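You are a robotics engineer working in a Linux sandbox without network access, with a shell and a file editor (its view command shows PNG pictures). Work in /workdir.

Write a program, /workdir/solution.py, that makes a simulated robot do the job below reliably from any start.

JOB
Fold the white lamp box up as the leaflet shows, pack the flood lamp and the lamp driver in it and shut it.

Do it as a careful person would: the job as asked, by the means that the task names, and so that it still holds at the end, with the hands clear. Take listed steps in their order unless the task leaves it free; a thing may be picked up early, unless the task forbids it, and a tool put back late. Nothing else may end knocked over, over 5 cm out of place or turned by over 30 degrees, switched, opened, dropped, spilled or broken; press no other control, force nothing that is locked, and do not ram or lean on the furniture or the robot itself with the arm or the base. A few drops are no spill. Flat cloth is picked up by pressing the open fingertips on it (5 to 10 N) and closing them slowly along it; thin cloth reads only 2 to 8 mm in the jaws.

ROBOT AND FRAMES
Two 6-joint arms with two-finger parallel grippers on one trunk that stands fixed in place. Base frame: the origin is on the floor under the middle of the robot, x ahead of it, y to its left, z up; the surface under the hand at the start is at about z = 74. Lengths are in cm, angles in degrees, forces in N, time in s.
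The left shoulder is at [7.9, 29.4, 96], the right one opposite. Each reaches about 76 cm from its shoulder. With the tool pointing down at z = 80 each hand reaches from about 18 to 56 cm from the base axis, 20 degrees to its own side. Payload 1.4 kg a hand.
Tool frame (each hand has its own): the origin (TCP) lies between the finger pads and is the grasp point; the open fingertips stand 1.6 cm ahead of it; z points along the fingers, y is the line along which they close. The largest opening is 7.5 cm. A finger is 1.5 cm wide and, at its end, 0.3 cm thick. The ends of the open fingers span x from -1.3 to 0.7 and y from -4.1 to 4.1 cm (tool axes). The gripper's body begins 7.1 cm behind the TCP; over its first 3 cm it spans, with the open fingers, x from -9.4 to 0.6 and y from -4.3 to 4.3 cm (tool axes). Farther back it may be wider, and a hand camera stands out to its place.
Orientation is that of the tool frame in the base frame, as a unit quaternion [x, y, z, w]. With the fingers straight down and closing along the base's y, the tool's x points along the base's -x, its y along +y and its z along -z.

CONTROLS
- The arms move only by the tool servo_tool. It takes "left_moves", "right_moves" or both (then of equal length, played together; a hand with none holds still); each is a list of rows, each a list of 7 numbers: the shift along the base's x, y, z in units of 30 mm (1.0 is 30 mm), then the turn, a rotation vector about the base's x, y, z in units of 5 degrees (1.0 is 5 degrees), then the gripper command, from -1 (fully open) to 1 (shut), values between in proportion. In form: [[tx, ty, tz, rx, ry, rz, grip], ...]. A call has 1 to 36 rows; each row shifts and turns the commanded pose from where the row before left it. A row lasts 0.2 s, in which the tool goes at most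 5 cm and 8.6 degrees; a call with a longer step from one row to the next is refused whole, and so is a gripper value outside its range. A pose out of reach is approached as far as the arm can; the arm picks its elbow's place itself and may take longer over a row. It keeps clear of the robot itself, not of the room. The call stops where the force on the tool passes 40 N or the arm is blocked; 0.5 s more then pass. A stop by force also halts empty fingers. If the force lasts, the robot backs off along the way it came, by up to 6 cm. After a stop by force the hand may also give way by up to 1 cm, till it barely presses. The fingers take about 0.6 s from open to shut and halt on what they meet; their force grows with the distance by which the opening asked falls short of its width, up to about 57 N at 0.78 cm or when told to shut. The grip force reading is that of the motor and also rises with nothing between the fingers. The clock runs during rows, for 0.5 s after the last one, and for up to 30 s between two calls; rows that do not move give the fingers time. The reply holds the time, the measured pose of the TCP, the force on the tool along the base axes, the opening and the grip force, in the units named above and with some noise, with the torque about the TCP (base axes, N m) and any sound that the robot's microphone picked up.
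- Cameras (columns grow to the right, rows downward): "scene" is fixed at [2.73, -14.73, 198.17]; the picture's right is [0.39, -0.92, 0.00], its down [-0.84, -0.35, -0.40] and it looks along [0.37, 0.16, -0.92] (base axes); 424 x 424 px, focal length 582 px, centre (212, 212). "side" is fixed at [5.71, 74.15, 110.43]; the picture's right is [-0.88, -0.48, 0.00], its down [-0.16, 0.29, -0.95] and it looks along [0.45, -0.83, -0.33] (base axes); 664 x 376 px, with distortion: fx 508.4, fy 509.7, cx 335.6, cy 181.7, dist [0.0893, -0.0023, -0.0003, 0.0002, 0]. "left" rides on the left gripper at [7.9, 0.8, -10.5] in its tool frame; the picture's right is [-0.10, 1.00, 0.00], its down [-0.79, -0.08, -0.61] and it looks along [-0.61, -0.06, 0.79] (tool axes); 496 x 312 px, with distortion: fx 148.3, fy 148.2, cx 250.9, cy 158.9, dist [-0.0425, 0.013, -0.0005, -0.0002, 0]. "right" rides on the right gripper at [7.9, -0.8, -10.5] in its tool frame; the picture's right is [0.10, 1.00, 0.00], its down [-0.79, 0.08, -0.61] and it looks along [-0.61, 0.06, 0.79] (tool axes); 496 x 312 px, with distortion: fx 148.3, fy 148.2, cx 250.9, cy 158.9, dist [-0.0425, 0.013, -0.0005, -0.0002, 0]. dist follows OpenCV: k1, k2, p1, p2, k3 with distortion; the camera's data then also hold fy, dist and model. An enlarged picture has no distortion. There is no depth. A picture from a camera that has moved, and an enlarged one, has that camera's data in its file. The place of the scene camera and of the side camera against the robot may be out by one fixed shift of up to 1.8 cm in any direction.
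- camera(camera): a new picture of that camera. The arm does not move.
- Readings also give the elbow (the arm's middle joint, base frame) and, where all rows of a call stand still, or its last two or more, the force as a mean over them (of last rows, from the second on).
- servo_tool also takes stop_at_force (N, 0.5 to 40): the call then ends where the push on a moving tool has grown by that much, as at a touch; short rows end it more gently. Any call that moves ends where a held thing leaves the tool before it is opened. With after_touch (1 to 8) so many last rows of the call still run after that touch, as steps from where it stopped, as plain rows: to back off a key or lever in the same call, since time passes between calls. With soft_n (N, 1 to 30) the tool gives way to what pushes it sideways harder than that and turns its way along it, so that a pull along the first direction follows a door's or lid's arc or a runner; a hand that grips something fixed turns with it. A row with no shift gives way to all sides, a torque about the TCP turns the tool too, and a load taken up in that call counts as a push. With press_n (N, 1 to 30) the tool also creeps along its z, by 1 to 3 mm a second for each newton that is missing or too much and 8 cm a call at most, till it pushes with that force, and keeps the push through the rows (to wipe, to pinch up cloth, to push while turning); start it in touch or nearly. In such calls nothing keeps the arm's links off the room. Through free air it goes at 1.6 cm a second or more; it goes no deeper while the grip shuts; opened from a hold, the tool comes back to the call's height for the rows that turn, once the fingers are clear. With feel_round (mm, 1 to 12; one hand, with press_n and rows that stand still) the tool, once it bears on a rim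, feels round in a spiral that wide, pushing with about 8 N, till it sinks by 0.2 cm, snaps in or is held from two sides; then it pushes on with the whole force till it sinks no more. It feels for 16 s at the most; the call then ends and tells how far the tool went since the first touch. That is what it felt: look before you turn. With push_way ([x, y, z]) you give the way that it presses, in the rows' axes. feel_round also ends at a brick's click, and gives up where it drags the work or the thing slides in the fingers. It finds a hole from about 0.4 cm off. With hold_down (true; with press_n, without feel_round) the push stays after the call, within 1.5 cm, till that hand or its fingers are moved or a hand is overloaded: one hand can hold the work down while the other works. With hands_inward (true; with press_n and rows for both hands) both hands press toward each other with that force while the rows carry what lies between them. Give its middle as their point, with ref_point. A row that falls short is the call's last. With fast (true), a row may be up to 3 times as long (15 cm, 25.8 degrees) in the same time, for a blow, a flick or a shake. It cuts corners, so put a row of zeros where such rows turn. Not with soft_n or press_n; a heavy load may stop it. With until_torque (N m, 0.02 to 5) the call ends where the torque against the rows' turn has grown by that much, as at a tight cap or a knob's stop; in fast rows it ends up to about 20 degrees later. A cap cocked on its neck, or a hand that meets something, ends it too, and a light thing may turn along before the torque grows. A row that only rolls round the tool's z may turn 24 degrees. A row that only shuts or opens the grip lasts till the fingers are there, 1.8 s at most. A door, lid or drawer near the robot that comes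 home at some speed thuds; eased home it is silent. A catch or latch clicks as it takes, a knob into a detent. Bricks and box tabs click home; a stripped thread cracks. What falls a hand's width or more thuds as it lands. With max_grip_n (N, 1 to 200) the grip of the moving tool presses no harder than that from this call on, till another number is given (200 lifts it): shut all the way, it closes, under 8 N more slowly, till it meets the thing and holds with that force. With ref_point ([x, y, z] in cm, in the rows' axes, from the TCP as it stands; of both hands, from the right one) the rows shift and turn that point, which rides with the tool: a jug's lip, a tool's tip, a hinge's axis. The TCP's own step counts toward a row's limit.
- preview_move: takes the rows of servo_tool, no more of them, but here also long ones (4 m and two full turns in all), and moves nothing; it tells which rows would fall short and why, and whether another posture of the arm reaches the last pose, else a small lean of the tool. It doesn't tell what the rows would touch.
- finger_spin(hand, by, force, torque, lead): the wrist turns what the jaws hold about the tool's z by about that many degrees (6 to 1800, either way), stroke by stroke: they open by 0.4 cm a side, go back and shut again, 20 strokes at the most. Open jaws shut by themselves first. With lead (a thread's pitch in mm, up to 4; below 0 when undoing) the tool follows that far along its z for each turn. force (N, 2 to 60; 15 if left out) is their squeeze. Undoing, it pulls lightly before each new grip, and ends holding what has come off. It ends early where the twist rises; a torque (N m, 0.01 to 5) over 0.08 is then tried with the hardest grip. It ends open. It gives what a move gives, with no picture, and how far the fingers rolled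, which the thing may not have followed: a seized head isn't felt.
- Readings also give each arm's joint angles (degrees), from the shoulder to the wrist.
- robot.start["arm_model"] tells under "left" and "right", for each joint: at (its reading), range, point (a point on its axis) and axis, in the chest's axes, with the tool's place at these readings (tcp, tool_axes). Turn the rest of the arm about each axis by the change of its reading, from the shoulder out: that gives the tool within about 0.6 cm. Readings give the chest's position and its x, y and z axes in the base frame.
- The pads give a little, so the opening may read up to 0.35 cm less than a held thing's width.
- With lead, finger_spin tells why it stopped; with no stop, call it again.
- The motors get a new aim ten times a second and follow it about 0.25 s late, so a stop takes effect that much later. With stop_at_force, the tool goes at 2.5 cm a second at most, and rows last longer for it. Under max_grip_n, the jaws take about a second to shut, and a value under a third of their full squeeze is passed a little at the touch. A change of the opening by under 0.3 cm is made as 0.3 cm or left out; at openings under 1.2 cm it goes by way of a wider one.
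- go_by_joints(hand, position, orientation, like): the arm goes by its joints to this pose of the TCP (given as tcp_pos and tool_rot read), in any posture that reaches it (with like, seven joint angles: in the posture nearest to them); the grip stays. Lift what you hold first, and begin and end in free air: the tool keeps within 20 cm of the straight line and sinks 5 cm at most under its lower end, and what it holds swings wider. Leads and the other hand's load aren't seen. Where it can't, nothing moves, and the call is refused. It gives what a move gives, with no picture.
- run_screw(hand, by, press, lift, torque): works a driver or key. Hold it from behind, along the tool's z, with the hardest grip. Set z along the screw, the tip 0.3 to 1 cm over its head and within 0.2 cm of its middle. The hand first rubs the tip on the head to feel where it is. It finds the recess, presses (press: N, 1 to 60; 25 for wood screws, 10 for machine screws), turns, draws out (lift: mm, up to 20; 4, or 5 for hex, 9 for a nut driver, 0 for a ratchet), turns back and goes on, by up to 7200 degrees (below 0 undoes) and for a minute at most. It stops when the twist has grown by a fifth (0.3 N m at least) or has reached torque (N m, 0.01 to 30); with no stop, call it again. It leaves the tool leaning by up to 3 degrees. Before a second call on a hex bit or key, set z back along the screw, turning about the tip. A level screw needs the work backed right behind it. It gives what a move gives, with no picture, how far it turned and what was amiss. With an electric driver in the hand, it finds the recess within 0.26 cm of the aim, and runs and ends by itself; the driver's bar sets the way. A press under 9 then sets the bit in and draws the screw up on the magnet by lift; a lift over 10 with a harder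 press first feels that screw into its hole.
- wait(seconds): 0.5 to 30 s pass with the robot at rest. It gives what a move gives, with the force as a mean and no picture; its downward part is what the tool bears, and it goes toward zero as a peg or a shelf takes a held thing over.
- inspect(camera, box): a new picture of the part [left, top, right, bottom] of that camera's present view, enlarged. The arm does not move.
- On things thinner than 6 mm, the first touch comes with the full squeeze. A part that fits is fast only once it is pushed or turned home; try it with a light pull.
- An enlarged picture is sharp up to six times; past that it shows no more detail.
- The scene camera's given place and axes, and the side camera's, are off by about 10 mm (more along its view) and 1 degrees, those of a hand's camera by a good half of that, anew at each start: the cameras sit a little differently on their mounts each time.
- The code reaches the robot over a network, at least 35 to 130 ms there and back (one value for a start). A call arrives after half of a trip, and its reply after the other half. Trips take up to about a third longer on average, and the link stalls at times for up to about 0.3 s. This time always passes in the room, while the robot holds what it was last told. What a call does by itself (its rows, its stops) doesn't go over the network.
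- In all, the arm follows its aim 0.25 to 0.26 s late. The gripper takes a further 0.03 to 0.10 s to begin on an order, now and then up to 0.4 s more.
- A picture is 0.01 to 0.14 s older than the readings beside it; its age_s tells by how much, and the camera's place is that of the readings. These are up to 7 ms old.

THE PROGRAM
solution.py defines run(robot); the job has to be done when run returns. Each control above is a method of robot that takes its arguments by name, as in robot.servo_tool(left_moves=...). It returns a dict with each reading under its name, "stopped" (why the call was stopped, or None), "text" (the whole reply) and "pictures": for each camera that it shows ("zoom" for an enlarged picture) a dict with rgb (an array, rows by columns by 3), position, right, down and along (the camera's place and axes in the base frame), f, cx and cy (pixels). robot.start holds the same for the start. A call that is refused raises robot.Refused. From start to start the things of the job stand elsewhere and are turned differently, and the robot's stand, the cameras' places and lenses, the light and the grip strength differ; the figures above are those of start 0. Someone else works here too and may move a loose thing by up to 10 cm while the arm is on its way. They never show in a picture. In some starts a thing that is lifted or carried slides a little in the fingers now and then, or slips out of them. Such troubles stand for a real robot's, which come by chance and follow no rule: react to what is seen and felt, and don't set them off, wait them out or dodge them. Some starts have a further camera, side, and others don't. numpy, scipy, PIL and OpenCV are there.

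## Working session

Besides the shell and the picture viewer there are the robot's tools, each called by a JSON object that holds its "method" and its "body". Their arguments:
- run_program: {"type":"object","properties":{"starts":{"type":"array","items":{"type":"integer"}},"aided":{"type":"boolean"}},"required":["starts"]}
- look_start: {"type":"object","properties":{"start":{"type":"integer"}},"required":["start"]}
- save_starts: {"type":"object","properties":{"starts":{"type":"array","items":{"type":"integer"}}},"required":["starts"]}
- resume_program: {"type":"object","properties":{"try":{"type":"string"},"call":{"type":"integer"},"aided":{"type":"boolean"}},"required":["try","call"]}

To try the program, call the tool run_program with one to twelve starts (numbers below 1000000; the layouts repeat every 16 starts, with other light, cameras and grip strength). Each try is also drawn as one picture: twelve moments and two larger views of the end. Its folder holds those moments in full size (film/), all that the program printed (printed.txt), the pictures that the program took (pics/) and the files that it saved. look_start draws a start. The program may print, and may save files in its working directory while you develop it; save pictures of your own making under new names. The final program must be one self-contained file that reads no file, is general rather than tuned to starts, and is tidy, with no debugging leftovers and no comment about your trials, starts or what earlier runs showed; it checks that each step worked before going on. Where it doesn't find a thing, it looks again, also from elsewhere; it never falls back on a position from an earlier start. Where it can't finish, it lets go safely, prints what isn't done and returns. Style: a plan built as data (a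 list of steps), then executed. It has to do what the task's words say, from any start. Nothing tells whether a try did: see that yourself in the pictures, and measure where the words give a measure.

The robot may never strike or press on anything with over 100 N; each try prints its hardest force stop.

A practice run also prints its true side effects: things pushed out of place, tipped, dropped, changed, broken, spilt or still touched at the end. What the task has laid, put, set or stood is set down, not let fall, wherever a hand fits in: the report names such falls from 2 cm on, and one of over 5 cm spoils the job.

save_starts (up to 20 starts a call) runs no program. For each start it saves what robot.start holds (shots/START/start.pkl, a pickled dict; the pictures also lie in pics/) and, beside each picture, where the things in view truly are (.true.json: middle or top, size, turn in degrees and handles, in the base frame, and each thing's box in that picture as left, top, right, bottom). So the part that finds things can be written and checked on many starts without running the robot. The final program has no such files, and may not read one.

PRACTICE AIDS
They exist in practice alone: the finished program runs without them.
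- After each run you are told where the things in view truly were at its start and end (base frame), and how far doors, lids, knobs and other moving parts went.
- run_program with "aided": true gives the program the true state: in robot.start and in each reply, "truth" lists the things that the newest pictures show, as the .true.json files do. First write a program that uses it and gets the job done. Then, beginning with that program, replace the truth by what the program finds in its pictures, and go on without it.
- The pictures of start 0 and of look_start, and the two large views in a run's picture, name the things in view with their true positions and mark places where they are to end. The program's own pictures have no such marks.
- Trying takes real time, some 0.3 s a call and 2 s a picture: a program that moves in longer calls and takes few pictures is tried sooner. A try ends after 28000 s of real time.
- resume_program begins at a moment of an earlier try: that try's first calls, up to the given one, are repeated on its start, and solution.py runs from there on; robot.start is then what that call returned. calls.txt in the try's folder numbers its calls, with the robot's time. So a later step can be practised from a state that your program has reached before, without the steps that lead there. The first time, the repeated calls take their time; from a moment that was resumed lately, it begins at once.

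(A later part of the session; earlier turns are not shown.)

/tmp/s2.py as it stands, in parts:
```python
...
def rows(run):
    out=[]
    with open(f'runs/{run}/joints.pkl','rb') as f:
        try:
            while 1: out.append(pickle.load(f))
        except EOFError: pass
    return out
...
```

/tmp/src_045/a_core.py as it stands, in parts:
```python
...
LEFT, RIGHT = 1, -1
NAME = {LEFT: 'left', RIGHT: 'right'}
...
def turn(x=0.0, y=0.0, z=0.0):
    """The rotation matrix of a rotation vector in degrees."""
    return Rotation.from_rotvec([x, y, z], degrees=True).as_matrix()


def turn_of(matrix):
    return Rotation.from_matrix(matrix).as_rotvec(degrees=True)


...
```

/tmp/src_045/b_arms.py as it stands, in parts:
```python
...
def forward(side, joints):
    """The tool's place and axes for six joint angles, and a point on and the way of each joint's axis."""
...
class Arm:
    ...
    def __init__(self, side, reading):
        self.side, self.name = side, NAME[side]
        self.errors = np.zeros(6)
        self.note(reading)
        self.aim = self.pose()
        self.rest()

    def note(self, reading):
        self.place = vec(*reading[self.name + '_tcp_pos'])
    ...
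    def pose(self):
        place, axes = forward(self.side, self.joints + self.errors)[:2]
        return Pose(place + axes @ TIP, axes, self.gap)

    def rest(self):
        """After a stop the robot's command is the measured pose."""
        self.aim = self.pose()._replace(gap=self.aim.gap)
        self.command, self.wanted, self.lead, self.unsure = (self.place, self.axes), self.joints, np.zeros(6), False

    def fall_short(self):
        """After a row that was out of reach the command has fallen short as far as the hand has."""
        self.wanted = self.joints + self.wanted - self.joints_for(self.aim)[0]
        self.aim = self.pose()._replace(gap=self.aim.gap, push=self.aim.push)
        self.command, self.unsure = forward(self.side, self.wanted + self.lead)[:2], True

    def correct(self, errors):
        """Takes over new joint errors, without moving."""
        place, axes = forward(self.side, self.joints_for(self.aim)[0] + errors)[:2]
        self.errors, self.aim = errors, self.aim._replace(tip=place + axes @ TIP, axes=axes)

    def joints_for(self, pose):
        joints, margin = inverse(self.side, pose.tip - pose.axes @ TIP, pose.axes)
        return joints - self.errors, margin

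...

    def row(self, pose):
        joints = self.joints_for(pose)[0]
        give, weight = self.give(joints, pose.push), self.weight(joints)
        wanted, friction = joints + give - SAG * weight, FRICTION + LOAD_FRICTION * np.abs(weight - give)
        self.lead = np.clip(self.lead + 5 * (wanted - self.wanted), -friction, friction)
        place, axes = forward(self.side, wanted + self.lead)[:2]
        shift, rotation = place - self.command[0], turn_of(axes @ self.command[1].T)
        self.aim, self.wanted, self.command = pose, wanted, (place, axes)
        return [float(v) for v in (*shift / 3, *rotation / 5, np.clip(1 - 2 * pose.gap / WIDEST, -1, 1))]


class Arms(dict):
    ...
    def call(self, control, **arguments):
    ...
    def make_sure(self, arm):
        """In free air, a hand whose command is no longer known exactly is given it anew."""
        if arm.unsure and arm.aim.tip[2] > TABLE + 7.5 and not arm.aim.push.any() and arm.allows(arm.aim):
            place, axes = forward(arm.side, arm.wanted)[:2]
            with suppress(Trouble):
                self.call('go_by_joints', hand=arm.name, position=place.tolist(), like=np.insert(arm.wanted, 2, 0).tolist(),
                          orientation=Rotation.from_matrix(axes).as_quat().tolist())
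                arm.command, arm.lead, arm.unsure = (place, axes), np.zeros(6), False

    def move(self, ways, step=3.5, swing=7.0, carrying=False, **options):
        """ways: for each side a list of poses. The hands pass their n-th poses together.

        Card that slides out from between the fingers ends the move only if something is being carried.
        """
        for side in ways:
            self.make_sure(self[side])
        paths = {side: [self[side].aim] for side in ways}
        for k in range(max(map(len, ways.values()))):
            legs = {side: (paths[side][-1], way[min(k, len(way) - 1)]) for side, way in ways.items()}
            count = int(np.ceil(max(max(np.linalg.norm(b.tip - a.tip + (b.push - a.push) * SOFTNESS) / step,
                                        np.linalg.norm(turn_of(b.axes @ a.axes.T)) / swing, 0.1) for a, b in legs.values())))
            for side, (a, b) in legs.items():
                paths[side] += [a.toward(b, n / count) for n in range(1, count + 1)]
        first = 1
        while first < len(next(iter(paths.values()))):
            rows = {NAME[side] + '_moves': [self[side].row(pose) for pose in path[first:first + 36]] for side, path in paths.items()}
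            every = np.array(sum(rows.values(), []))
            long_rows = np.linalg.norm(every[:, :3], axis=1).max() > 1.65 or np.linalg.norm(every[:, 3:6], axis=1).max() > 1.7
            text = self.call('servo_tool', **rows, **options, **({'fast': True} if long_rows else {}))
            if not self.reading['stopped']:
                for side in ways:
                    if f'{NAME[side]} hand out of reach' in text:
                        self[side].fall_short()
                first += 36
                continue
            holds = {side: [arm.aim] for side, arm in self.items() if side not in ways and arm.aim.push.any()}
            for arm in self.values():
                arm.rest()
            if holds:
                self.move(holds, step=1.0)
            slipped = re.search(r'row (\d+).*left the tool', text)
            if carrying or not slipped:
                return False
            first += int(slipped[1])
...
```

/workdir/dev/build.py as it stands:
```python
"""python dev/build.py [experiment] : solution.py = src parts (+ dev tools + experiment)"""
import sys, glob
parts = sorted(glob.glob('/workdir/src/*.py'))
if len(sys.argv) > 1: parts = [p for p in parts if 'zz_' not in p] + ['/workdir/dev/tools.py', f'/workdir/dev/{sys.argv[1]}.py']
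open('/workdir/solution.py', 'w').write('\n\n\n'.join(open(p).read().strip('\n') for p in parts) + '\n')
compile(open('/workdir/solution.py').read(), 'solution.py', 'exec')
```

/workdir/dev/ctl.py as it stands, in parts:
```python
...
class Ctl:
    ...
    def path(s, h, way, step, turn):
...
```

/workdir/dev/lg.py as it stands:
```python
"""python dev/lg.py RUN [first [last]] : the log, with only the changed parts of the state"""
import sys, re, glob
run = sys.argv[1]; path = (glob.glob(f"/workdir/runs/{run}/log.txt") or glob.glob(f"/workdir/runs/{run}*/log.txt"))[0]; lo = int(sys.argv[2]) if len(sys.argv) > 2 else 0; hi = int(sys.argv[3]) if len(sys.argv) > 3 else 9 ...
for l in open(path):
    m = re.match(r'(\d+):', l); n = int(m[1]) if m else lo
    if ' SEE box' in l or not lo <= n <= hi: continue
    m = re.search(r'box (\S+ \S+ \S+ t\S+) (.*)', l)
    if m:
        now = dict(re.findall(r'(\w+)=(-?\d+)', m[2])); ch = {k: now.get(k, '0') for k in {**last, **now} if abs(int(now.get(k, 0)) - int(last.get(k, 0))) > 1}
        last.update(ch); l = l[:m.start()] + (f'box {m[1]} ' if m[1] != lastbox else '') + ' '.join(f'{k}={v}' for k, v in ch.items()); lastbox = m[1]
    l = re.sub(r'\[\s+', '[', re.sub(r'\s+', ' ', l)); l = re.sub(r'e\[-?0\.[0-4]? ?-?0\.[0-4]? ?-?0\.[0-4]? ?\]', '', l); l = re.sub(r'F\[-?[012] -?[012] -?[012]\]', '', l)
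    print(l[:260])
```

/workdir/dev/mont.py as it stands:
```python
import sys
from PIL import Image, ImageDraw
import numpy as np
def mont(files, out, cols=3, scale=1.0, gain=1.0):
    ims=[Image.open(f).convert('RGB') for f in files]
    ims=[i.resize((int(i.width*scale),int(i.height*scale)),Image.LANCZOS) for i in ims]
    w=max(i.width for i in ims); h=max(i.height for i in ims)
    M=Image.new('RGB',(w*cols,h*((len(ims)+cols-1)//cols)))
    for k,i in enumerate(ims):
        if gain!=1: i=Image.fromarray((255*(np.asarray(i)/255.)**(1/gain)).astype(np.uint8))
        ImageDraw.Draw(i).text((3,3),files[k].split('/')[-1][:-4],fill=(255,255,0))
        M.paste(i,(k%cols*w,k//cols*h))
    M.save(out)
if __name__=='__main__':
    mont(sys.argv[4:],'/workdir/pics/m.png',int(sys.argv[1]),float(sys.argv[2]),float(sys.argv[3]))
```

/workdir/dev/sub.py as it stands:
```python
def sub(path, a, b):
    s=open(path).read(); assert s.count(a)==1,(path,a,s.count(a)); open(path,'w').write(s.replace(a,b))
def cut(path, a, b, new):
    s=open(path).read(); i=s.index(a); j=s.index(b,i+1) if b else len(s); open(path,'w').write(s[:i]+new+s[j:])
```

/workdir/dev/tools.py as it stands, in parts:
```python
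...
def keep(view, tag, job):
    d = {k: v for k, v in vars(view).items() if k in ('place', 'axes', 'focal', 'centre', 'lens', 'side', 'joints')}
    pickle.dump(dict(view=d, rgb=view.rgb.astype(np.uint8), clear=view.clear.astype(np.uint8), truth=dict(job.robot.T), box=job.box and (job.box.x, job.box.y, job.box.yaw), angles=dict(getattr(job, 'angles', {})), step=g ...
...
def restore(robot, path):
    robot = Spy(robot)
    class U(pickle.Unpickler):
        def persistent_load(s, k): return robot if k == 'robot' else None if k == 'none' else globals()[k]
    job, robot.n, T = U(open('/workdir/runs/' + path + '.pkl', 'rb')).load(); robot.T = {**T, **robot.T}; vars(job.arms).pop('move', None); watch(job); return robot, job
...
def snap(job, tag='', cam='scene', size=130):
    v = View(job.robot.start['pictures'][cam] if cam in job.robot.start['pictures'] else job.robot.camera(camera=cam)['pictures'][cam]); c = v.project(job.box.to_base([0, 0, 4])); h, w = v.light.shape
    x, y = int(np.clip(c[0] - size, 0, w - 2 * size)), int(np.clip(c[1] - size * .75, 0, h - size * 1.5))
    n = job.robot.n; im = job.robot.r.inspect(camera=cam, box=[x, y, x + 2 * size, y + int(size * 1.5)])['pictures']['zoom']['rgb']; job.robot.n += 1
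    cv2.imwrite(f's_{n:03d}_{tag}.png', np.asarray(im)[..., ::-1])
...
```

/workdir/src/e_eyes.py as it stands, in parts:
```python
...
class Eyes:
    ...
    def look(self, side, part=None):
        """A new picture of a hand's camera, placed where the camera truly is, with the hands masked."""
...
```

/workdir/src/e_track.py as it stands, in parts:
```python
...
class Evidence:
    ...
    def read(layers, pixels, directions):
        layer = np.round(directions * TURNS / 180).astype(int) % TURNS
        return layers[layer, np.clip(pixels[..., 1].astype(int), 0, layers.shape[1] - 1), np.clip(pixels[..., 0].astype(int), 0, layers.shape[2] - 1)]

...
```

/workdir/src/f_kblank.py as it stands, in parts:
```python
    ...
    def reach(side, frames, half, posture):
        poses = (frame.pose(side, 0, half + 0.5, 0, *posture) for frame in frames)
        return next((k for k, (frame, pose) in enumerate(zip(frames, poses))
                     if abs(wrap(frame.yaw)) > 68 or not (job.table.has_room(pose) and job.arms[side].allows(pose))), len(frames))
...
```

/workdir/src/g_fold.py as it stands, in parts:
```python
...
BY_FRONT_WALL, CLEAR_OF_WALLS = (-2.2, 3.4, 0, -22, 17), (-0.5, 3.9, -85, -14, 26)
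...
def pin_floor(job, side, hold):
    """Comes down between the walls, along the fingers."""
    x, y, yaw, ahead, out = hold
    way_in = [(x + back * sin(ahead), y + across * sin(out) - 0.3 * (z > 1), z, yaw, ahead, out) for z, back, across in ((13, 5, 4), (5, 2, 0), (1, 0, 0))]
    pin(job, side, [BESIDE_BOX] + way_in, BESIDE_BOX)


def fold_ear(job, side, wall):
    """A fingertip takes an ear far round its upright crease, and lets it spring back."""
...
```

```bash
cd /workdir; for s in 0 3 5 6 8 9 11 13 15; do echo "== $s"; python dev/lg.py 047_start$s | awk '/DO 3 lay/{f=1} /CP after 3/{f=0} f' | cut -c1-190 | grep -v "^[0-9]*:[0-9]*s l\[[^]]* 1[0-9]\.[0-9 ]*\]" ; done 2>&1 | head -150
```

```text
== 0
37:44s DO 3 lay the flat box crosswise 
38:47s l[22.6 9.9 0.7]e[-0.6 -0. -0.3] r[-13.1 0.3 0.7]e[-0.5 -0.2 -0.3] 
39:49s l[22.6 9.4 -0.5]e[-0.2 -0.2 -0.5]F[0 1 11] r[-12.6 -0. -0.5]e[0.1 0.1 -0.5]F[1 0 11] 
40:52s l[20.8 8.6 -0.2]e[-1.1 -0.4 -0.2]F[-1 6 6] r[-10.4 0.4 -0.2]F[-4 -8 6] box 44.2 5.0 64 t0 
41:58s l[3.7 20.1 -0.1]e[0.6 -0.4 -0.1]F[-2 3 3] r[-22.3 0.8 -0.2]F[1 -5 3] box 34.7 -4.1 85 t0 
42:60s l[5.2 20.9 8. ] r[-23.8 -0.5 7.9] box 34.8 -4.1 85 t0 
== 3
26:26s DO 3 lay the flat box crosswise 
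27:28s l[22.1 9.8 0.5]e[-0.9 0.1 -0.5] r[-7.8 -15. 0.8]e[-0.6 -0.4 -0.2] 
28:30s l[22.5 9.3 -0.3]F[-2 0 13] r[-6.9 -15.1 -0.5]e[0.3 -0.1 -0.5]F[0 -2 11] 
29:33s l[20.7 7.4 -0.2]e[-0.7 -0.7 -0.2]F[0 5 3] r[-5.8 -14.1 -0.2]e[0.1 -0.7 -0.2]F[-4 -9 7] box 31.4 3.2 24 t0 
30:39s l[0.5 15.6 -0.2]F[-4 3 2] r[5. -18. -0.2]e[-2.7 -0.8 -0.2]F[0 -2 6] box 30.2 -3.8 82 t0 
31:41s l[0.4 17.4 8. ] r[5.3 -20. 8.1] 
34:43s DO 3 lay the flat box crosswise 
35:46s l[23.2 10.1 1.2]e[-0.8 0.4 0.2] r[-13. 0.5 1. ]e[-0.6 -0.2 0. ] 
36:48s l[23.2 8.9 -0.2]e[0.5 0.2 -0.2]F[0 -1 8] r[-12.6 -0.2 -0.3]F[1 -1 12] 
37:51s l[20.6 7.2 -0.2]e[0.5 -1.1 -0.2]F[-2 5 3] r[-10.3 0.2 -0.2]F[-1 -7 6] box 30.7 -4.1 81 t0 
38:53s l[20.1 6.7 -0.2]e[0.7 -0.7 -0.2] r[-9.8 -4.3 -0.2]e[0.4 0.7 -0.2]F[1 -3 1] box 34.0 -3.9 88 t0 
39:55s l[22. 7.1 8. ] r[-11.3 -5.3 7.9] box 33.8 -3.7 88 t0 
== 5
== 6
26:28s DO 3 lay the flat box crosswise 
27:31s l[10.7 12.2 0.8]e[-1.2 -0. -0.2] r[-7.8 -15. 1. ]e[-0.7 -0.3 0. ] 
28:33s l[11. 12.1 -0.7]e[-0.8 -0.1 -0.7]F[-3 0 11] r[-6.9 -15.1 -0.3]F[0 1 11] 
29:36s l[10.2 10.1 -0.2]e[-1.4 -0.2 -0.2]F[-1 6 5] r[-5.7 -13.4 -0.2]F[-4 -5 6] box 35.8 -9.0 14 t0 
30:44s l[-7. 19.6 -0. ]e[0.4 0.8 -0. ]F[-4 3 4] r[11. -2.8 -0.3]e[-0.3 0.7 -0.3]F[4 1 7] box 34.9 -3.3 87 t0 
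31:46s l[-7.9 21. 7.9] r[12.6 -4. 8. ] box 34.4 -2.3 87 t0 
== 8
26:28s DO 3 lay the flat box crosswise 
27:31s l[23.2 -9.4 0.9] r[-6.9 15. 0.7] 
28:33s TEXT left hand out of reach, approached as far as the arm can: row 7 (row 7: the arm would meet the robot's body; short by 0.7 cm and 2.0 degrees) 
28:33s l[22.4 -9.2 -0. ]F[0 0 12] r[-7.5 14.5 0.1]e[0.6 0.1 0.1]F[0 1 16] 
29:36s l[20.6 -7.5 -0.1]e[0.7 -0.9 -0.1]F[-1 5 3] r[-6. 13.1 -0.1]F[3 -5 6] box 34.5 -17.6 148 t0 
31:45s l[13.1 -30.8 -0.3]e[-2. -1.8 -0.3]F[1 2 6] r[14.8 -3.2 0.2]e[3.5 2.7 0.2]F[1 1 4] box 33.3 -13.5 144 t0 
32:47s l[14.1 -32.1 8.8]e[-1.1 0.3 1.1] r[15. -1.6 8.4] 
36:50s DO 3 lay the flat box crosswise 
37:54s l[23.2 -9.3 0.9] r[-6.9 15.1 1. ] 
38:56s l[22.4 -9.4 -0.3]e[0.5 -0.3 -0.3]F[1 -1 13] r[-7.4 14.5 -0.3]e[0.5 0.1 -0.3]F[0 0 14] 
39:58s l[21.2 -8.2 -0.2]e[0.6 0.1 -0.2]F[-1 8 8] r[-5.5 12.8 -0.1]e[0.3 0.6 -0.1]F[2 -6 6] box 34.0 -12.8 146 t0 
40:66s l[12.4 -26.5 -0.3]e[-2.8 -2. -0.3]F[-1 2 5] r[12.4 0.5 0.1]e[3.4 2.7 0.1]F[1 1 4] box 33.3 -6.7 126 t0 
41:68s l[12.7 -27.8 8.1]e[-0.4 -0. 0.5] r[12.5 1.8 8.2] box 33.3 -6.8 126 t0 
44:70s DO 3 lay the flat box crosswise 
45:73s l[23.6 -9.1 1.1]e[-0.6 0.4 0.1] r[-12.5 0.6 0.7]e[-0.6 -0.2 -0.3] 
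46:75s l[23. -9.8 -0.5]e[0.3 0.3 -0.5]F[0 0 9] r[-12.6 -0.1 -0.5]e[0. 0.1 -0.5]F[2 0 14] 
47:78s l[17.3 -8.6 0.2]e[3.2 -3.1 0.2] r[-10. -0.9 -0.2]e[0.3 1.1 -0.2]F[3 -4 8] box 31.8 -6.9 133 t0 
48:82s l[12.9 -18.8 -0.5]e[-0.7 -2.7 -0.5]F[0 0 4] r[-7.6 -0.8 -0. ]e[5.5 2.2 -0. ]F[4 -2 -1] box 31.1 -5.0 135 t0 
49:85s l[14. -19.6 7.8] r[-8.8 0.1 8.2] 
52:86s DO 3 lay the flat box crosswise 
53:89s l[23.2 -9.1 1.1] r[-12.7 0.3 0.7] 
54:91s l[22.6 -9.7 -0.3]e[0.5 0.1 -0.3]F[-2 -1 10] r[-12.6 -0.1 -0.4]F[0 -1 11] 
55:94s l[20.2 -8.7 -0.2]e[1.7 -0.4 -0.2]F[-3 6 2] r[-10.6 -0.8 -0.2]e[0.5 0.6 -0.2]F[5 -4 5] box 31.5 -5.2 136 t0 
56:100s l[8.2 -22.3 -0.3]e[-0.6 -0.9 -0.3]F[1 2 5] r[-7.5 4.1 -0.2]e[0.4 1.4 -0.2]F[-1 -2 4] box 31.0 -2.9 101 t0 
57:102s l[9.3 -23.8 8.1] r[-8.3 5.4 7.9] box 31.1 -2.8 102 t0 
60:104s DO 3 lay the flat box crosswise 
61:107s l[23.3 -8.7 0.9]e[-0.7 0.3 -0.1] r[-12.7 0.5 1. ]e[-0.5 -0.1 0. ] 
62:109s l[23. -9.4 -0.5]e[0.1 0. -0.5]F[0 0 9] r[-12.6 -0.3 -0.3]F[1 0 13] 
63:111s l[20.7 -8.4 -0.4]e[0.8 -0.9 -0.4]F[3 4 2] r[-10.9 -0.7 -0.2]e[0.7 -0.1 -0.2]F[-2 -9 7] box 31.1 -2.9 102 t0 
64:114s l[17.5 -15.1 -0.4]e[0.8 -0.2 -0.4]F[2 5 4] r[-11.6 -0.4 -0.2]e[1. 0.4 -0.2]F[-1 -7 2] box 33.5 -3.1 88 t0 
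65:116s l[19.3 -16.1 8. ] r[-13.4 0.3 7.9] 
== 9
25:25s DO 3 lay the flat box crosswise 
26:28s l[23.1 10. 0.8]e[-0.5 0.4 -0.2] r[-13. 0.8 0.9]e[-0.9 0. -0.1] 
27:30s l[23. 9.2 -0.2]F[-1 1 11] r[-12.6 0. -0.2]F[0 -1 12] 
28:33s l[21.3 8.6 -0.2]e[-0.9 0. -0.2]F[-1 8 5] r[-9.5 0.4 -0.3]e[0.1 1.2 -0.3]F[-2 -3 4] box 35.8 -15.2 69 t0 
29:38s l[28.4 18.4 -0.1]e[1.3 -1.1 -0.1]F[0 4 2] r[1.3 1.6 -0.3]F[1 -1 6] box 35.8 -4.0 85 t0 
30:40s l[30.1 19.2 7.8] r[-0.2 0.4 7.7] 
== 11
37:43s DO 3 lay the flat box crosswise 
38:46s l[22.4 9.7 0.5]e[-0.7 -0. -0.5] r[-7.8 -14.8 0.5]e[-0.7 -0.3 -0.5] 
39:48s l[22.9 9. -0.4]F[2 0 14] r[-7.1 -14.9 -0.2]F[0 0 11] 
40:50s l[21.4 7.6 -0.1]F[1 5 1] r[-5.1 -13.3 -0.2]F[-1 -3 8] box 35.9 8.1 33 t0 
41:57s l[2.3 11.9 0.1]e[2.9 1. 0.1]F[-1 5 4] r[0.5 -21.5 -0.3]F[2 -4 8] box 35.3 -2.8 80 t0 
42:60s l[2.8 13.8 8.2] r[0.6 -23.5 7.9] box 35.2 -2.8 80 t0 
== 13
37:41s DO 3 lay the flat box crosswise 
38:45s l[-13.1 -0.6 0.5]e[-0.7 0.2 -0.5] r[22.7 -10. 0.9]e[-0.7 0. -0.1] 
39:47s l[-12.8 -0.3 -0.7]e[-0.3 0. -0.7]F[-1 0 10] r[23. -9.4 -0.3]F[1 -1 14] 
40:49s l[-11.4 -0.5 -0.1]e[-0.7 0.6 -0.1]F[0 8 6] r[20.7 -8.4 -0.2]e[-0.8 0.7 -0.2]F[-2 -5 6] box 43.1 -16.5 -76 t0 
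42:58s l[-31.9 -0.6 -0. ]e[0.3 -0.7 -0. ]F[0 3 1] r[-1.6 -13.5 0. ]e[1.7 -0.6 0. ]F[0 -4 4] box 36.2 3.1 -85 t0 
43:60s l[-33.4 0.5 8.1] r[0.1 -13.9 8.2] 
== 15
26:30s DO 3 lay the flat box crosswise 
27:32s l[-7.6 14.6 0.8]e[-0.6 0. -0.2] r[22.2 -9.6 0.5]e[-0.8 0.1 -0.5] 
28:35s l[-7.1 15. -0.7]e[0. 0.1 -0.7]F[-1 1 10] r[22.7 -9.4 -0.2]F[1 1 11] 
29:37s l[-5.7 13.9 -0.3]e[0.2 0.5 -0.3]F[-5 8 7] r[20.7 -7.4 -0.2]e[-0.7 0.7 -0.2]F[4 -5 4] box 36.7 -1.7 -27 t0 
31:46s l[1.7 14.7 -0.2]e[-1.6 0.7 -0.2]F[2 2 7] r[-1.6 -19.1 0.1]e[0.9 -0.1 0.1]F[-2 -4 0] box 31.7 3.5 -82 t0 
32:48s l[2.1 16.5 8. ] r[-1.5 -20.8 8.1] 
```

```bash
cd /workdir; python dev/lg.py 047_start3 | awk '/CP after 8/{f=1} f' | cut -c1-200; for s in 0 9 6; do echo == $s; python dev/lg.py 047_start$s | awk '/CP after 8/{f=1} /DO 10/{f=0} f' | cut -c1-200; done
```

```text
106:197s CP after 8 
106:197s DO 9 fold the left back ear in 
107:202s r[-3.4 -3.4 4.7]e[-0.5 -0.3 -0.3] l[-2.8 21.3 14.2] 
108:203s r[-2.3 -3.4 1. ] 
109:205s r[-2.6 -3.7 0. ]F[0 1 12] box 38.4 -0.4 -1 t0 
111:205s SAW (39.3,-0.2,-2.0) err -0.0 0.1 -0.7 0.000/0.87 
112:210s l[7.5 10.8 3. ]F[3 -1 -1] lbe=-12
113:217s l[5.6 5.4 3.5]e[0.9 -0.1 0.8] back=78 lbe=22
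114:219s l[2.6 15.1 6.3] 
116:219s SAW (39.2,-0.3,-2.2) err -0.1 0.1 -0.8 0.000/0.82 
116:219s DO 9 fold the left back ear in 
117:224s l[5.9 11.8 3.1] 
118:231s l[5.6 5.6 3.4]e[0.9 0. 0.7] 
119:233s l[2.9 15.1 6.2] 
121:233s SAW (39.2,-0.4,-2.2) err -0.1 0.0 -0.9 0.000/0.81 
121:233s DO 9 fold the left back ear in 
122:239s l[5.8 11.9 3.1] 
123:245s l[5.6 5.7 3.6]e[0.9 0.1 0.9] back=80
124:248s l[3.1 15.1 6.4] lbe=20
126:248s SAW (39.2,-0.3,-2.3) err -0.1 0.0 -1.0 0.000/0.81 
126:248s FAILED 9 fold the left back ear in could not fold the left back ear in 
126:248s CP failed 
== 0
93:168s CP after 8 
93:168s DO 9 fold the left back ear in 
94:172s r[-3.3 -3.2 4.7] l[-2.7 21.4 14. ] 
95:174s r[-2.3 -3.2 1. ] 
96:176s r[-2.5 -3.5 0. ]F[1 2 13] front=85
98:176s SAW (39.7,-0.2,-1.1) err -0.2 -0.1 -0.8 0.000/0.84 
99:180s l[7.4 10.8 2.9] lbe=-13
100:187s l[5.7 5.5 3.4]e[1. -0. 0.7] back=77 lbe=28
101:190s l[2.7 15.1 6. ] lbe=24
103:190s SAW (39.6,-0.3,-1.3) err -0.2 -0.1 -1.0 0.000/0.84 
103:190s DO 9 fold the left back ear in 
104:194s l[6. 11.8 3. ] 
105:200s l[5.4 5.5 3.2]e[0.7 -0.1 0.5] back=73 lbe=166
106:203s l[3.1 15. 6.1] lbe=94
108:203s SAW (39.7,-0.3,-1.3) err -0.2 -0.1 -1.0 0.000/0.88 
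== 9
97:179s CP after 8 
97:179s DO 9 fold the left back ear in 
98:183s r[-3.3 -3.5 4.7] l[-2.8 21.3 14.3] 
99:184s r[-2.2 -3.3 0.8] front=87
100:186s r[-2.5 -3.5 -0.1]F[2 3 10] 
102:186s SAW (39.5,-0.4,-1.6) err -0.2 0.1 0.2 0.000/0.80 
103:191s l[7.5 10.8 3.1]F[3 0 -1] lbe=-13
104:198s l[5.6 5.6 3.5]e[0.9 -0. 0.8] back=78 lbe=26
105:201s l[2.3 14.9 6.3] lbe=23
107:201s SAW (39.5,-0.5,-1.8) err -0.2 -0.0 0.1 0.000/0.79 
107:201s DO 9 fold the left back ear in 
108:205s l[5.7 11.8 3.2] 
109:212s l[5.4 5.6 3.3]e[0.7 0. 0.6] back=73 lbe=167
110:214s l[2.8 14.9 6.3] lbe=94
112:214s SAW (39.4,-0.5,-1.9) err -0.2 -0.1 0.0 0.000/0.82 
== 6
82:156s CP after 8 
82:156s DO 9 fold the left back ear in 
83:160s r[-3.7 -3.1 4.9]e[-0.7 0. -0.1] l[-2.5 21.6 14.3]e[0.5 0.1 0.3] 
84:161s r[-2.3 -3.1 1. ] 
85:163s r[-2.4 -3.3 0. ]F[-1 3 13] 
87:163s SAW (39.5,0.2,-1.6) err -0.2 -0.0 -0.3 0.000/0.81 
88:168s l[7.6 10.6 3. ]e[-0.1 -0.5 0.1]F[3 0 -1] 
89:175s l[5.3 5.6 3.4]e[0.6 0. 0.7] box 40.6 0.2 -1 t0 back=72 lbe=168
90:178s l[3.2 15.1 6.1]e[0.7 0.1 0.1] lbe=94
92:178s SAW (39.4,0.1,-1.9) err -0.3 -0.0 -0.6 0.000/0.86 
```

```bash
cd /workdir; cp -r src /tmp/src_047; cat > /tmp/ed.py <<'E'
exec(open('dev/sub.py').read())
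p='src/b_arms.py'
sub(p,'''        self.aim = self.pose()
        self.rest()
''','''        self.aim = self.pose()
        self.rest()
        self.unsure = False
''')
sub(p,'''        """After a stop the robot's command is the measured pose."""''','''        """After a stop the robot's command is about the measured pose."""''')
sub(p,"self.joints, np.zeros(6), False","self.joints, np.zeros(6), True")
cut(p,'    def fall_short(self):','    def correct(self, errors):','''    def fall_short(self, far, angle):
        """After a row that was out of reach the command has fallen short by this much, in the way that the hand has."""
        place, axes = forward(self.side, self.joints + self.wanted - self.joints_for(self.aim)[0])[:2]
        shift, rotation = place - self.command[0], turn_of(axes @ self.command[1].T)
        shift, rotation = (part * size / max(np.linalg.norm(part), size, 1e-6) for part, size in ((shift, far), (rotation, angle)))
        self.command, self.unsure = (self.command[0] + shift, turn(*rotation) @ self.command[1]), True

''')
sub(p,'''    def row(self, pose):
''','''    def rows(self, poses):
        """The rows of one call. What the command is after each is kept, since the call may end early."""
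        self.trail = []
        return [self.row(pose) for pose in poses]

    def back_to(self, number):
        self.aim, self.wanted, self.command, self.lead = self.trail[number - 1]

    def row(self, pose):
''')
sub(p,'''        self.aim, self.wanted, self.command = pose, wanted, (place, axes)
''','''        self.aim, self.wanted, self.command = pose, wanted, (place, axes)
        self.trail.append((pose, wanted, self.command, self.lead))
''')
sub(p,"[self[side].row(pose) for pose in path[first:first + 36]]","self[side].rows(path[first:first + 36])")
sub(p,'''            if not self.reading['stopped']:
                for side in ways:
                    if f'{NAME[side]} hand out of reach' in text:
                        self[side].fall_short()
                first += 36
                continue
''','''            if not self.reading['stopped']:
                first += self.rows_run(ways, text)
                continue
''')
sub(p,'''    def move(self, ways,''','''    def rows_run(self, sides, text):
        """How many rows a call has run that was not stopped: a row that falls short is its last."""
        shortfalls = re.findall(r'(left|right) hand out of reach.*?row (\\d+).*?short by ([\\d.]+) cm and ([\\d.]+)', text)
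        count = max((int(row) for _, row, _, _ in shortfalls), default=len(self[next(iter(sides))].trail))
        for side in sides:
            self[side].back_to(count)
            for name, _, far, angle in shortfalls:
                if name == NAME[side]:
                    self[side].fall_short(float(far), float(angle))
        return count

    def move(self, ways,''')
sub(p,'''        self.errors = np.zeros(6)
''','''        self.errors, self.trail = np.zeros(6), []
''')
E
python /tmp/ed.py; sed -n 40,75p src/b_arms.py; grep -h "out of reach" runs/0*/log.txt | grep -v "short by" | head -5 | cut -c1-300; grep -h "out of reach" runs/0*/log.txt | grep "left hand out.*right hand out" | head -3; cat dev/e31.py | head -30
```

```text
class Arm:
    """One soft arm. It turns a wanted pose into a command that allows for joint errors, friction and load."""

    def __init__(self, side, reading):
        self.side, self.name = side, NAME[side]
        self.errors, self.trail = np.zeros(6), []
        self.note(reading)
        self.aim = self.pose()
        self.rest()
        self.unsure = False

    def note(self, reading):
        self.place = vec(*reading[self.name + '_tcp_pos'])
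        self.axes = Rotation.from_quat(reading[self.name + '_tool_rot']).as_matrix()
        self.joints = inverse(self.side, self.place, self.axes)[0]
        self.gap, self.force = reading[self.name + '_finger_gap'], vec(*reading[self.name + '_wrist_force'])

    def pose(self):
        place, axes = forward(self.side, self.joints + self.errors)[:2]
        return Pose(place + axes @ TIP, axes, self.gap)

    def rest(self):
        """After a stop the robot's command is about the measured pose."""
        self.aim = self.pose()._replace(gap=self.aim.gap)
        self.command, self.wanted, self.lead, self.unsure = (self.place, self.axes), self.joints, np.zeros(6), True

    def fall_short(self, far, angle):
        """After a row that was out of reach the command has fallen short by this much, in the way that the hand has."""
        place, axes = forward(self.side, self.joints + self.wanted - self.joints_for(self.aim)[0])[:2]
        shift, rotation = place - self.command[0], turn_of(axes @ self.command[1].T)
        shift, rotation = (part * size / max(np.linalg.norm(part), size, 1e-6) for part, size in ((shift, far), (rotation, angle)))
        self.command, self.unsure = (self.command[0] + shift, turn(*rotation) @ self.command[1]), True

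    def correct(self, errors):
        """Takes over new joint errors, without moving."""
15:12s FAILED 1 get the lamp driver out of the way the lamp driver is out of reach box 37.8 -17.8 43 t0 
import traceback
def true_see(job, *a, **k):
    r = job.robot
    if PICS:
        for side in NAME: keep(job.eyes.look(side), NAME[side], job)
    true = r.box(); job.angles = {**job.angles, **r.angles()}
    if not hasattr(job, 'gauge'):
        job.gauge = Frame(*job.box.to_base(true.from_base(BASE.origin))[:2], job.box.yaw - true.yaw)
    job.box = job.gauge.moved(true.x, true.y, true.yaw); r.say('SEE', r.state())
Job.see = true_see
def drive(robot, job, first=0, last=99):
    plan = make_plan()
    for k, step in list(enumerate(plan))[first:last]:
        def action(job, step=step):
            robot.say('DO', k, step.title); robot.step = k; step.action(job)
        try:
            carry_out(job, step._replace(action=action))
        except Trouble as t:
            robot.say('FAILED', k, step.title, t, robot.state()); checkpoint(job, 'failed'); return
        except Exception:
            robot.say('CRASH', traceback.format_exc()); return
        if k == 0: robot.say('blank', fr(job.box), 'true', fr(robot.box()), 'edge', job.table.edge, 'goal', fr(job.goal), len(job.eyes.sightings), {short(n): (fr(i.frame), robot.T.get(n, {}).get('centre')) for n, i in job.items.items()})
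        if k in (3, 8, 12, 18, 24, 26, 29): checkpoint(job, f'after {k}')
    robot.say('ALL DONE', robot.state())
def run(robot):
    global PICS; PICS = True
    robot = Spy(robot); job = Job(robot); watch(job); drive(robot, job)
```

```bash
cd /workdir; cat > /tmp/ed.py <<'E'
exec(open('dev/sub.py').read())
p='src/b_arms.py'
sub(p,'''        if arm.unsure and arm.aim.tip[2]''','''        astray = np.linalg.norm(arm.pose().tip - arm.aim.tip) > 1.3
        if (arm.unsure or astray) and arm.aim.tip[2]''')
E
python /tmp/ed.py; ls runs/047_start3/*.pkl | grep cp_; cat > dev/e33.py <<'E'
exec(open('/workdir/dev/e32.py').read())
def run(robot):
    robot, job = restore(robot, '047_start3/cp_106')
    global JOB; JOB = job
    for a in job.arms.values(): a.trail = []
    pin_floor(job, RIGHT, BY_FRONT_WALL)
    go = job.go; count = [0]
    def go2(ways, frame=None, **k):
        count[0] += 1
        if count[0] == 2:
            for pose in ways[LEFT][:10]:
                go({LEFT: [pose]}, frame, **k); snap(job, '', 'scene', 60); keep(job.eyes.look(LEFT), 'left', job); keep(job.eyes.look(RIGHT), 'right', job)
            return go({LEFT: ways[LEFT][10:]}, frame, **k)
        return go(ways, frame, **k)
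    job.go = go2
    fold_ear(job, LEFT, 'back')
E
python dev/build.py e33
```

```text
runs/047_start3/cp_106.pkl
runs/047_start3/cp_126.pkl
runs/047_start3/cp_42.pkl
```

{"method": "resume_program", "body": {"try": "047_start3", "call": 106, "aided": true}}

```text
start 3: the program ran to its end; ended at 227 s after 60 calls; force stops 0; side effects: sales box is still touched; picture: runs/048_start3/film.png
truly, at the start (base frame, cm): white lamp box middle [31.5, 3.3, 74.1], turned -66.0 degrees; flood lamp middle [40.8, 31.5, 75.2], turned 168.0 degrees; white lamp box inside top [31.8, 3.5, 74.2], turned -66.0 degrees; lamp driver middle [44.3, -39.6, 74.9], turned -80.0 degrees; white lamp box left outer wall middle [26.7, 14.0, 74.1], turned to -0.0 degrees (shut 90.0, open 0.0); white lamp box right inner wall middle [39.0, -13.3, 74.1], turned to -0.0 degrees (shut 90.0, open 0.0); white lamp box left back ear middle [34.4, 16.3, 74.1], turned to 0.0 degrees (shut 90.0, open 0.0); white lamp box right wall top middle [37.6, -10.4, 74.1], turned to -0.0 degrees (shut 90.0, open 0.0); white lamp box left wall top middle [25.3, 17.0, 74.1], turned to -0.0 degrees (shut 90.0, open 0.0); white lamp box back wall middle [39.0, 6.7, 74.1], turned to -0.0 degrees (shut 90.0, open 0.0); white lamp box right outer wall middle [36.3, -7.3, 74.1], turned to -0.0 degrees (shut 90.0, open 0.0); white lamp box right front ear middle [28.5, -9.6, 74.1], turned to -0.0 degrees (shut 90.0, open 0.0); white lamp box left front ear middle [19.8, 9.7, 74.1], turned to -0.0 degrees (shut 90.0, open 0.0); white lamp box left inner wall middle [24.0, 20.0, 74.1], turned to -0.0 degrees (shut 90.0, open 0.0); white lamp box front wall middle [24.0, 0.0, 74.1], turned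 to 0.0 degrees (shut 90.0, open 0.0); white lamp box left lid wing middle [42.2, 19.2, 74.1], turned to 0.0 degrees (shut 90.0, open 0.0)
truly, at the end (base frame, cm): white lamp box middle [38.4, -0.4, 74.1], turned -91.0 degrees; flood lamp middle [39.7, 33.2, 75.2], turned 180.0 degrees; white lamp box inside top [38.8, -0.4, 74.2], turned -91.0 degrees; lamp driver middle [44.3, -39.6, 74.9], turned -80.0 degrees; white lamp box front wall middle [33.1, -0.2, 77.2], turned to 86.4 degrees (shut 90.0, open 0.0); white lamp box right front ear middle [32.9, -10.8, 77.0], turned to -0.6 degrees (shut 90.0, open 0.0); white lamp box left wall top middle [38.8, 14.7, 74.1], turned to -0.0 degrees (shut 90.0, open 0.0); white lamp box left inner wall middle [38.9, 17.9, 74.1], turned to -0.0 degrees (shut 90.0, open 0.0); white lamp box right outer wall middle [38.1, -12.1, 74.1], turned to 0.4 degrees (shut 90.0, open 0.0); white lamp box left back ear middle [43.5, 9.9, 77.2], turned to 23.9 degrees (shut 90.0, open 0.0); white lamp box left outer wall middle [38.7, 11.3, 74.1], turned to 0.0 degrees (shut 90.0, open 0.0); white lamp box back wall middle [44.2, -0.5, 77.1], turned to 78.1 degrees (shut 90.0, open 0.0); white lamp box left lid wing middle [46.1, 9.5, 85.1], turned to -0.3 degrees (shut 90.0, open 0.0); white lamp box left front ear middle [33.4, 10.3, 77.0], turned to -0.6 degrees (shut 90.0, open 0.0); white lamp box right back ear middle [44.5, -11.0, 76.8], turned to -16.1 degrees (shut 90.0, open 0.0); white lamp box right wall top middle [38.0, -15.4, 74.1], turned to 0.0 degrees (shut 90.0, open 0.0)
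truly, parts that move: white lamp box left outer wall turns from 90 (shut) to 0 (open) degrees: -0 at the start, -0 to 0.3 on the way, 0 at the end; white lamp box right inner wall turns from 90 (shut) to 0 (open) degrees: -0 at the start, -0 to -0 on the way, -0 at the end; white lamp box left back ear turns from 90 (shut) to 0 (open) degrees: 0 at the start, -36 to 51.7 on the way, 23.9 at the end; white lamp box right wall top turns from 90 (shut) to 0 (open) degrees: -0 at the start, -0 to -0 on the way, 0 at the end; white lamp box left wall top turns from 90 (shut) to 0 (open) degrees: -0 at the start, -0 to -0 on the way, -0 at the end; white lamp box back wall turns from 90 (shut) to 0 (open) degrees: -0 at the start, -0 to 155 on the way, 78.1 at the end; white lamp box right outer wall turns from 90 (shut) to 0 (open) degrees: -0 at the start, -0.1 to 0.4 on the way, 0.4 at the end; white lamp box right front ear turns from 90 (shut) to 0 (open) degrees: -0 at the start, -11.8 to 0.1 on the way, -0.6 at the end
```

```bash
cd /workdir; python dev/lg.py 048_start3 | cut -c1-200; ls runs/048_start3/ | head -50; python dev/mont.py 3 1.0 1.0 $(ls runs/048_start3/s_*.png | head -9)
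```

```text
107:201s r[-3.4 -3.4 4.7]e[-0.5 -0.3 -0.3] l[-2.8 21.4 14.3] box 38.4 -0.3 -1 t0 front=86 back=87 tuck=3 lbe=-16 rbe=-16
108:202s r[-2.3 -3.5 1. ] 
109:204s r[-2.5 -3.7 0.1]F[1 1 12] box 38.4 -0.4 -1 t0 
111:204s SAW (39.3,-0.3,-2.0) err -0.0 0.1 -0.7 0.000/0.87 
112:208s l[7.6 10.9 3. ] lbe=-13
113:209s l[6.4 11.2 3. ]F[3 0 -1] back=89 lbe=-2
118:210s l[5.7 11.4 3. ] back=92 lbe=6
123:211s l[4.3 11.6 3. ]e[-0.7 0.1 0.1]F[3 0 0] lbe=26
128:213s l[3.2 11.3 2.9]e[-0.9 -0.1 -0. ] lbe=41
133:214s l[2.5 10.7 2.9]e[-1. -0.3 0. ] lbe=52
138:215s l[1.5 10.1 2.8]e[-1.3 -0.3 -0.1] back=83 lbe=24
143:217s l[1.2 9.3 2.8]e[-1.2 -0.5 -0.1] 
148:218s l[1.2 8.3 3.3]e[-0.9 -0.7 0.4] 
153:219s l[2.1 7.2 4.3]e[-0.1 -1. 1.3] 
158:220s l[3. 6.6 4.4]e[0.4 -0.9 1.3] 
163:225s l[5.6 5.4 3.5]e[0.9 -0.2 0.8] back=78
164:227s l[2.7 15.1 6.4] 
166:227s SAW (39.2,-0.3,-2.1) err -0.1 0.0 -0.8 0.000/0.82 
calls.txt
film
film.png
joints.pkl
log.txt
pics
printed.txt
s_114_.png
s_119_.png
s_124_.png
s_129_.png
s_134_.png
s_139_.png
s_144_.png
s_149_.png
s_154_.png
s_159_.png
solution.py
v_111_left1.pkl
v_111_right1.pkl
v_116_left.pkl
v_117_right.pkl
v_121_left.pkl
v_122_right.pkl
v_126_left.pkl
v_127_right.pkl
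v_131_left.pkl
v_132_right.pkl
v_136_left.pkl
v_137_right.pkl
v_141_left.pkl
v_142_right.pkl
v_146_left.pkl
v_147_right.pkl
v_151_left.pkl
v_152_right.pkl
v_156_left.pkl
v_157_right.pkl
v_161_left.pkl
v_162_right.pkl
v_166_left1.pkl
v_166_right1.pkl
```

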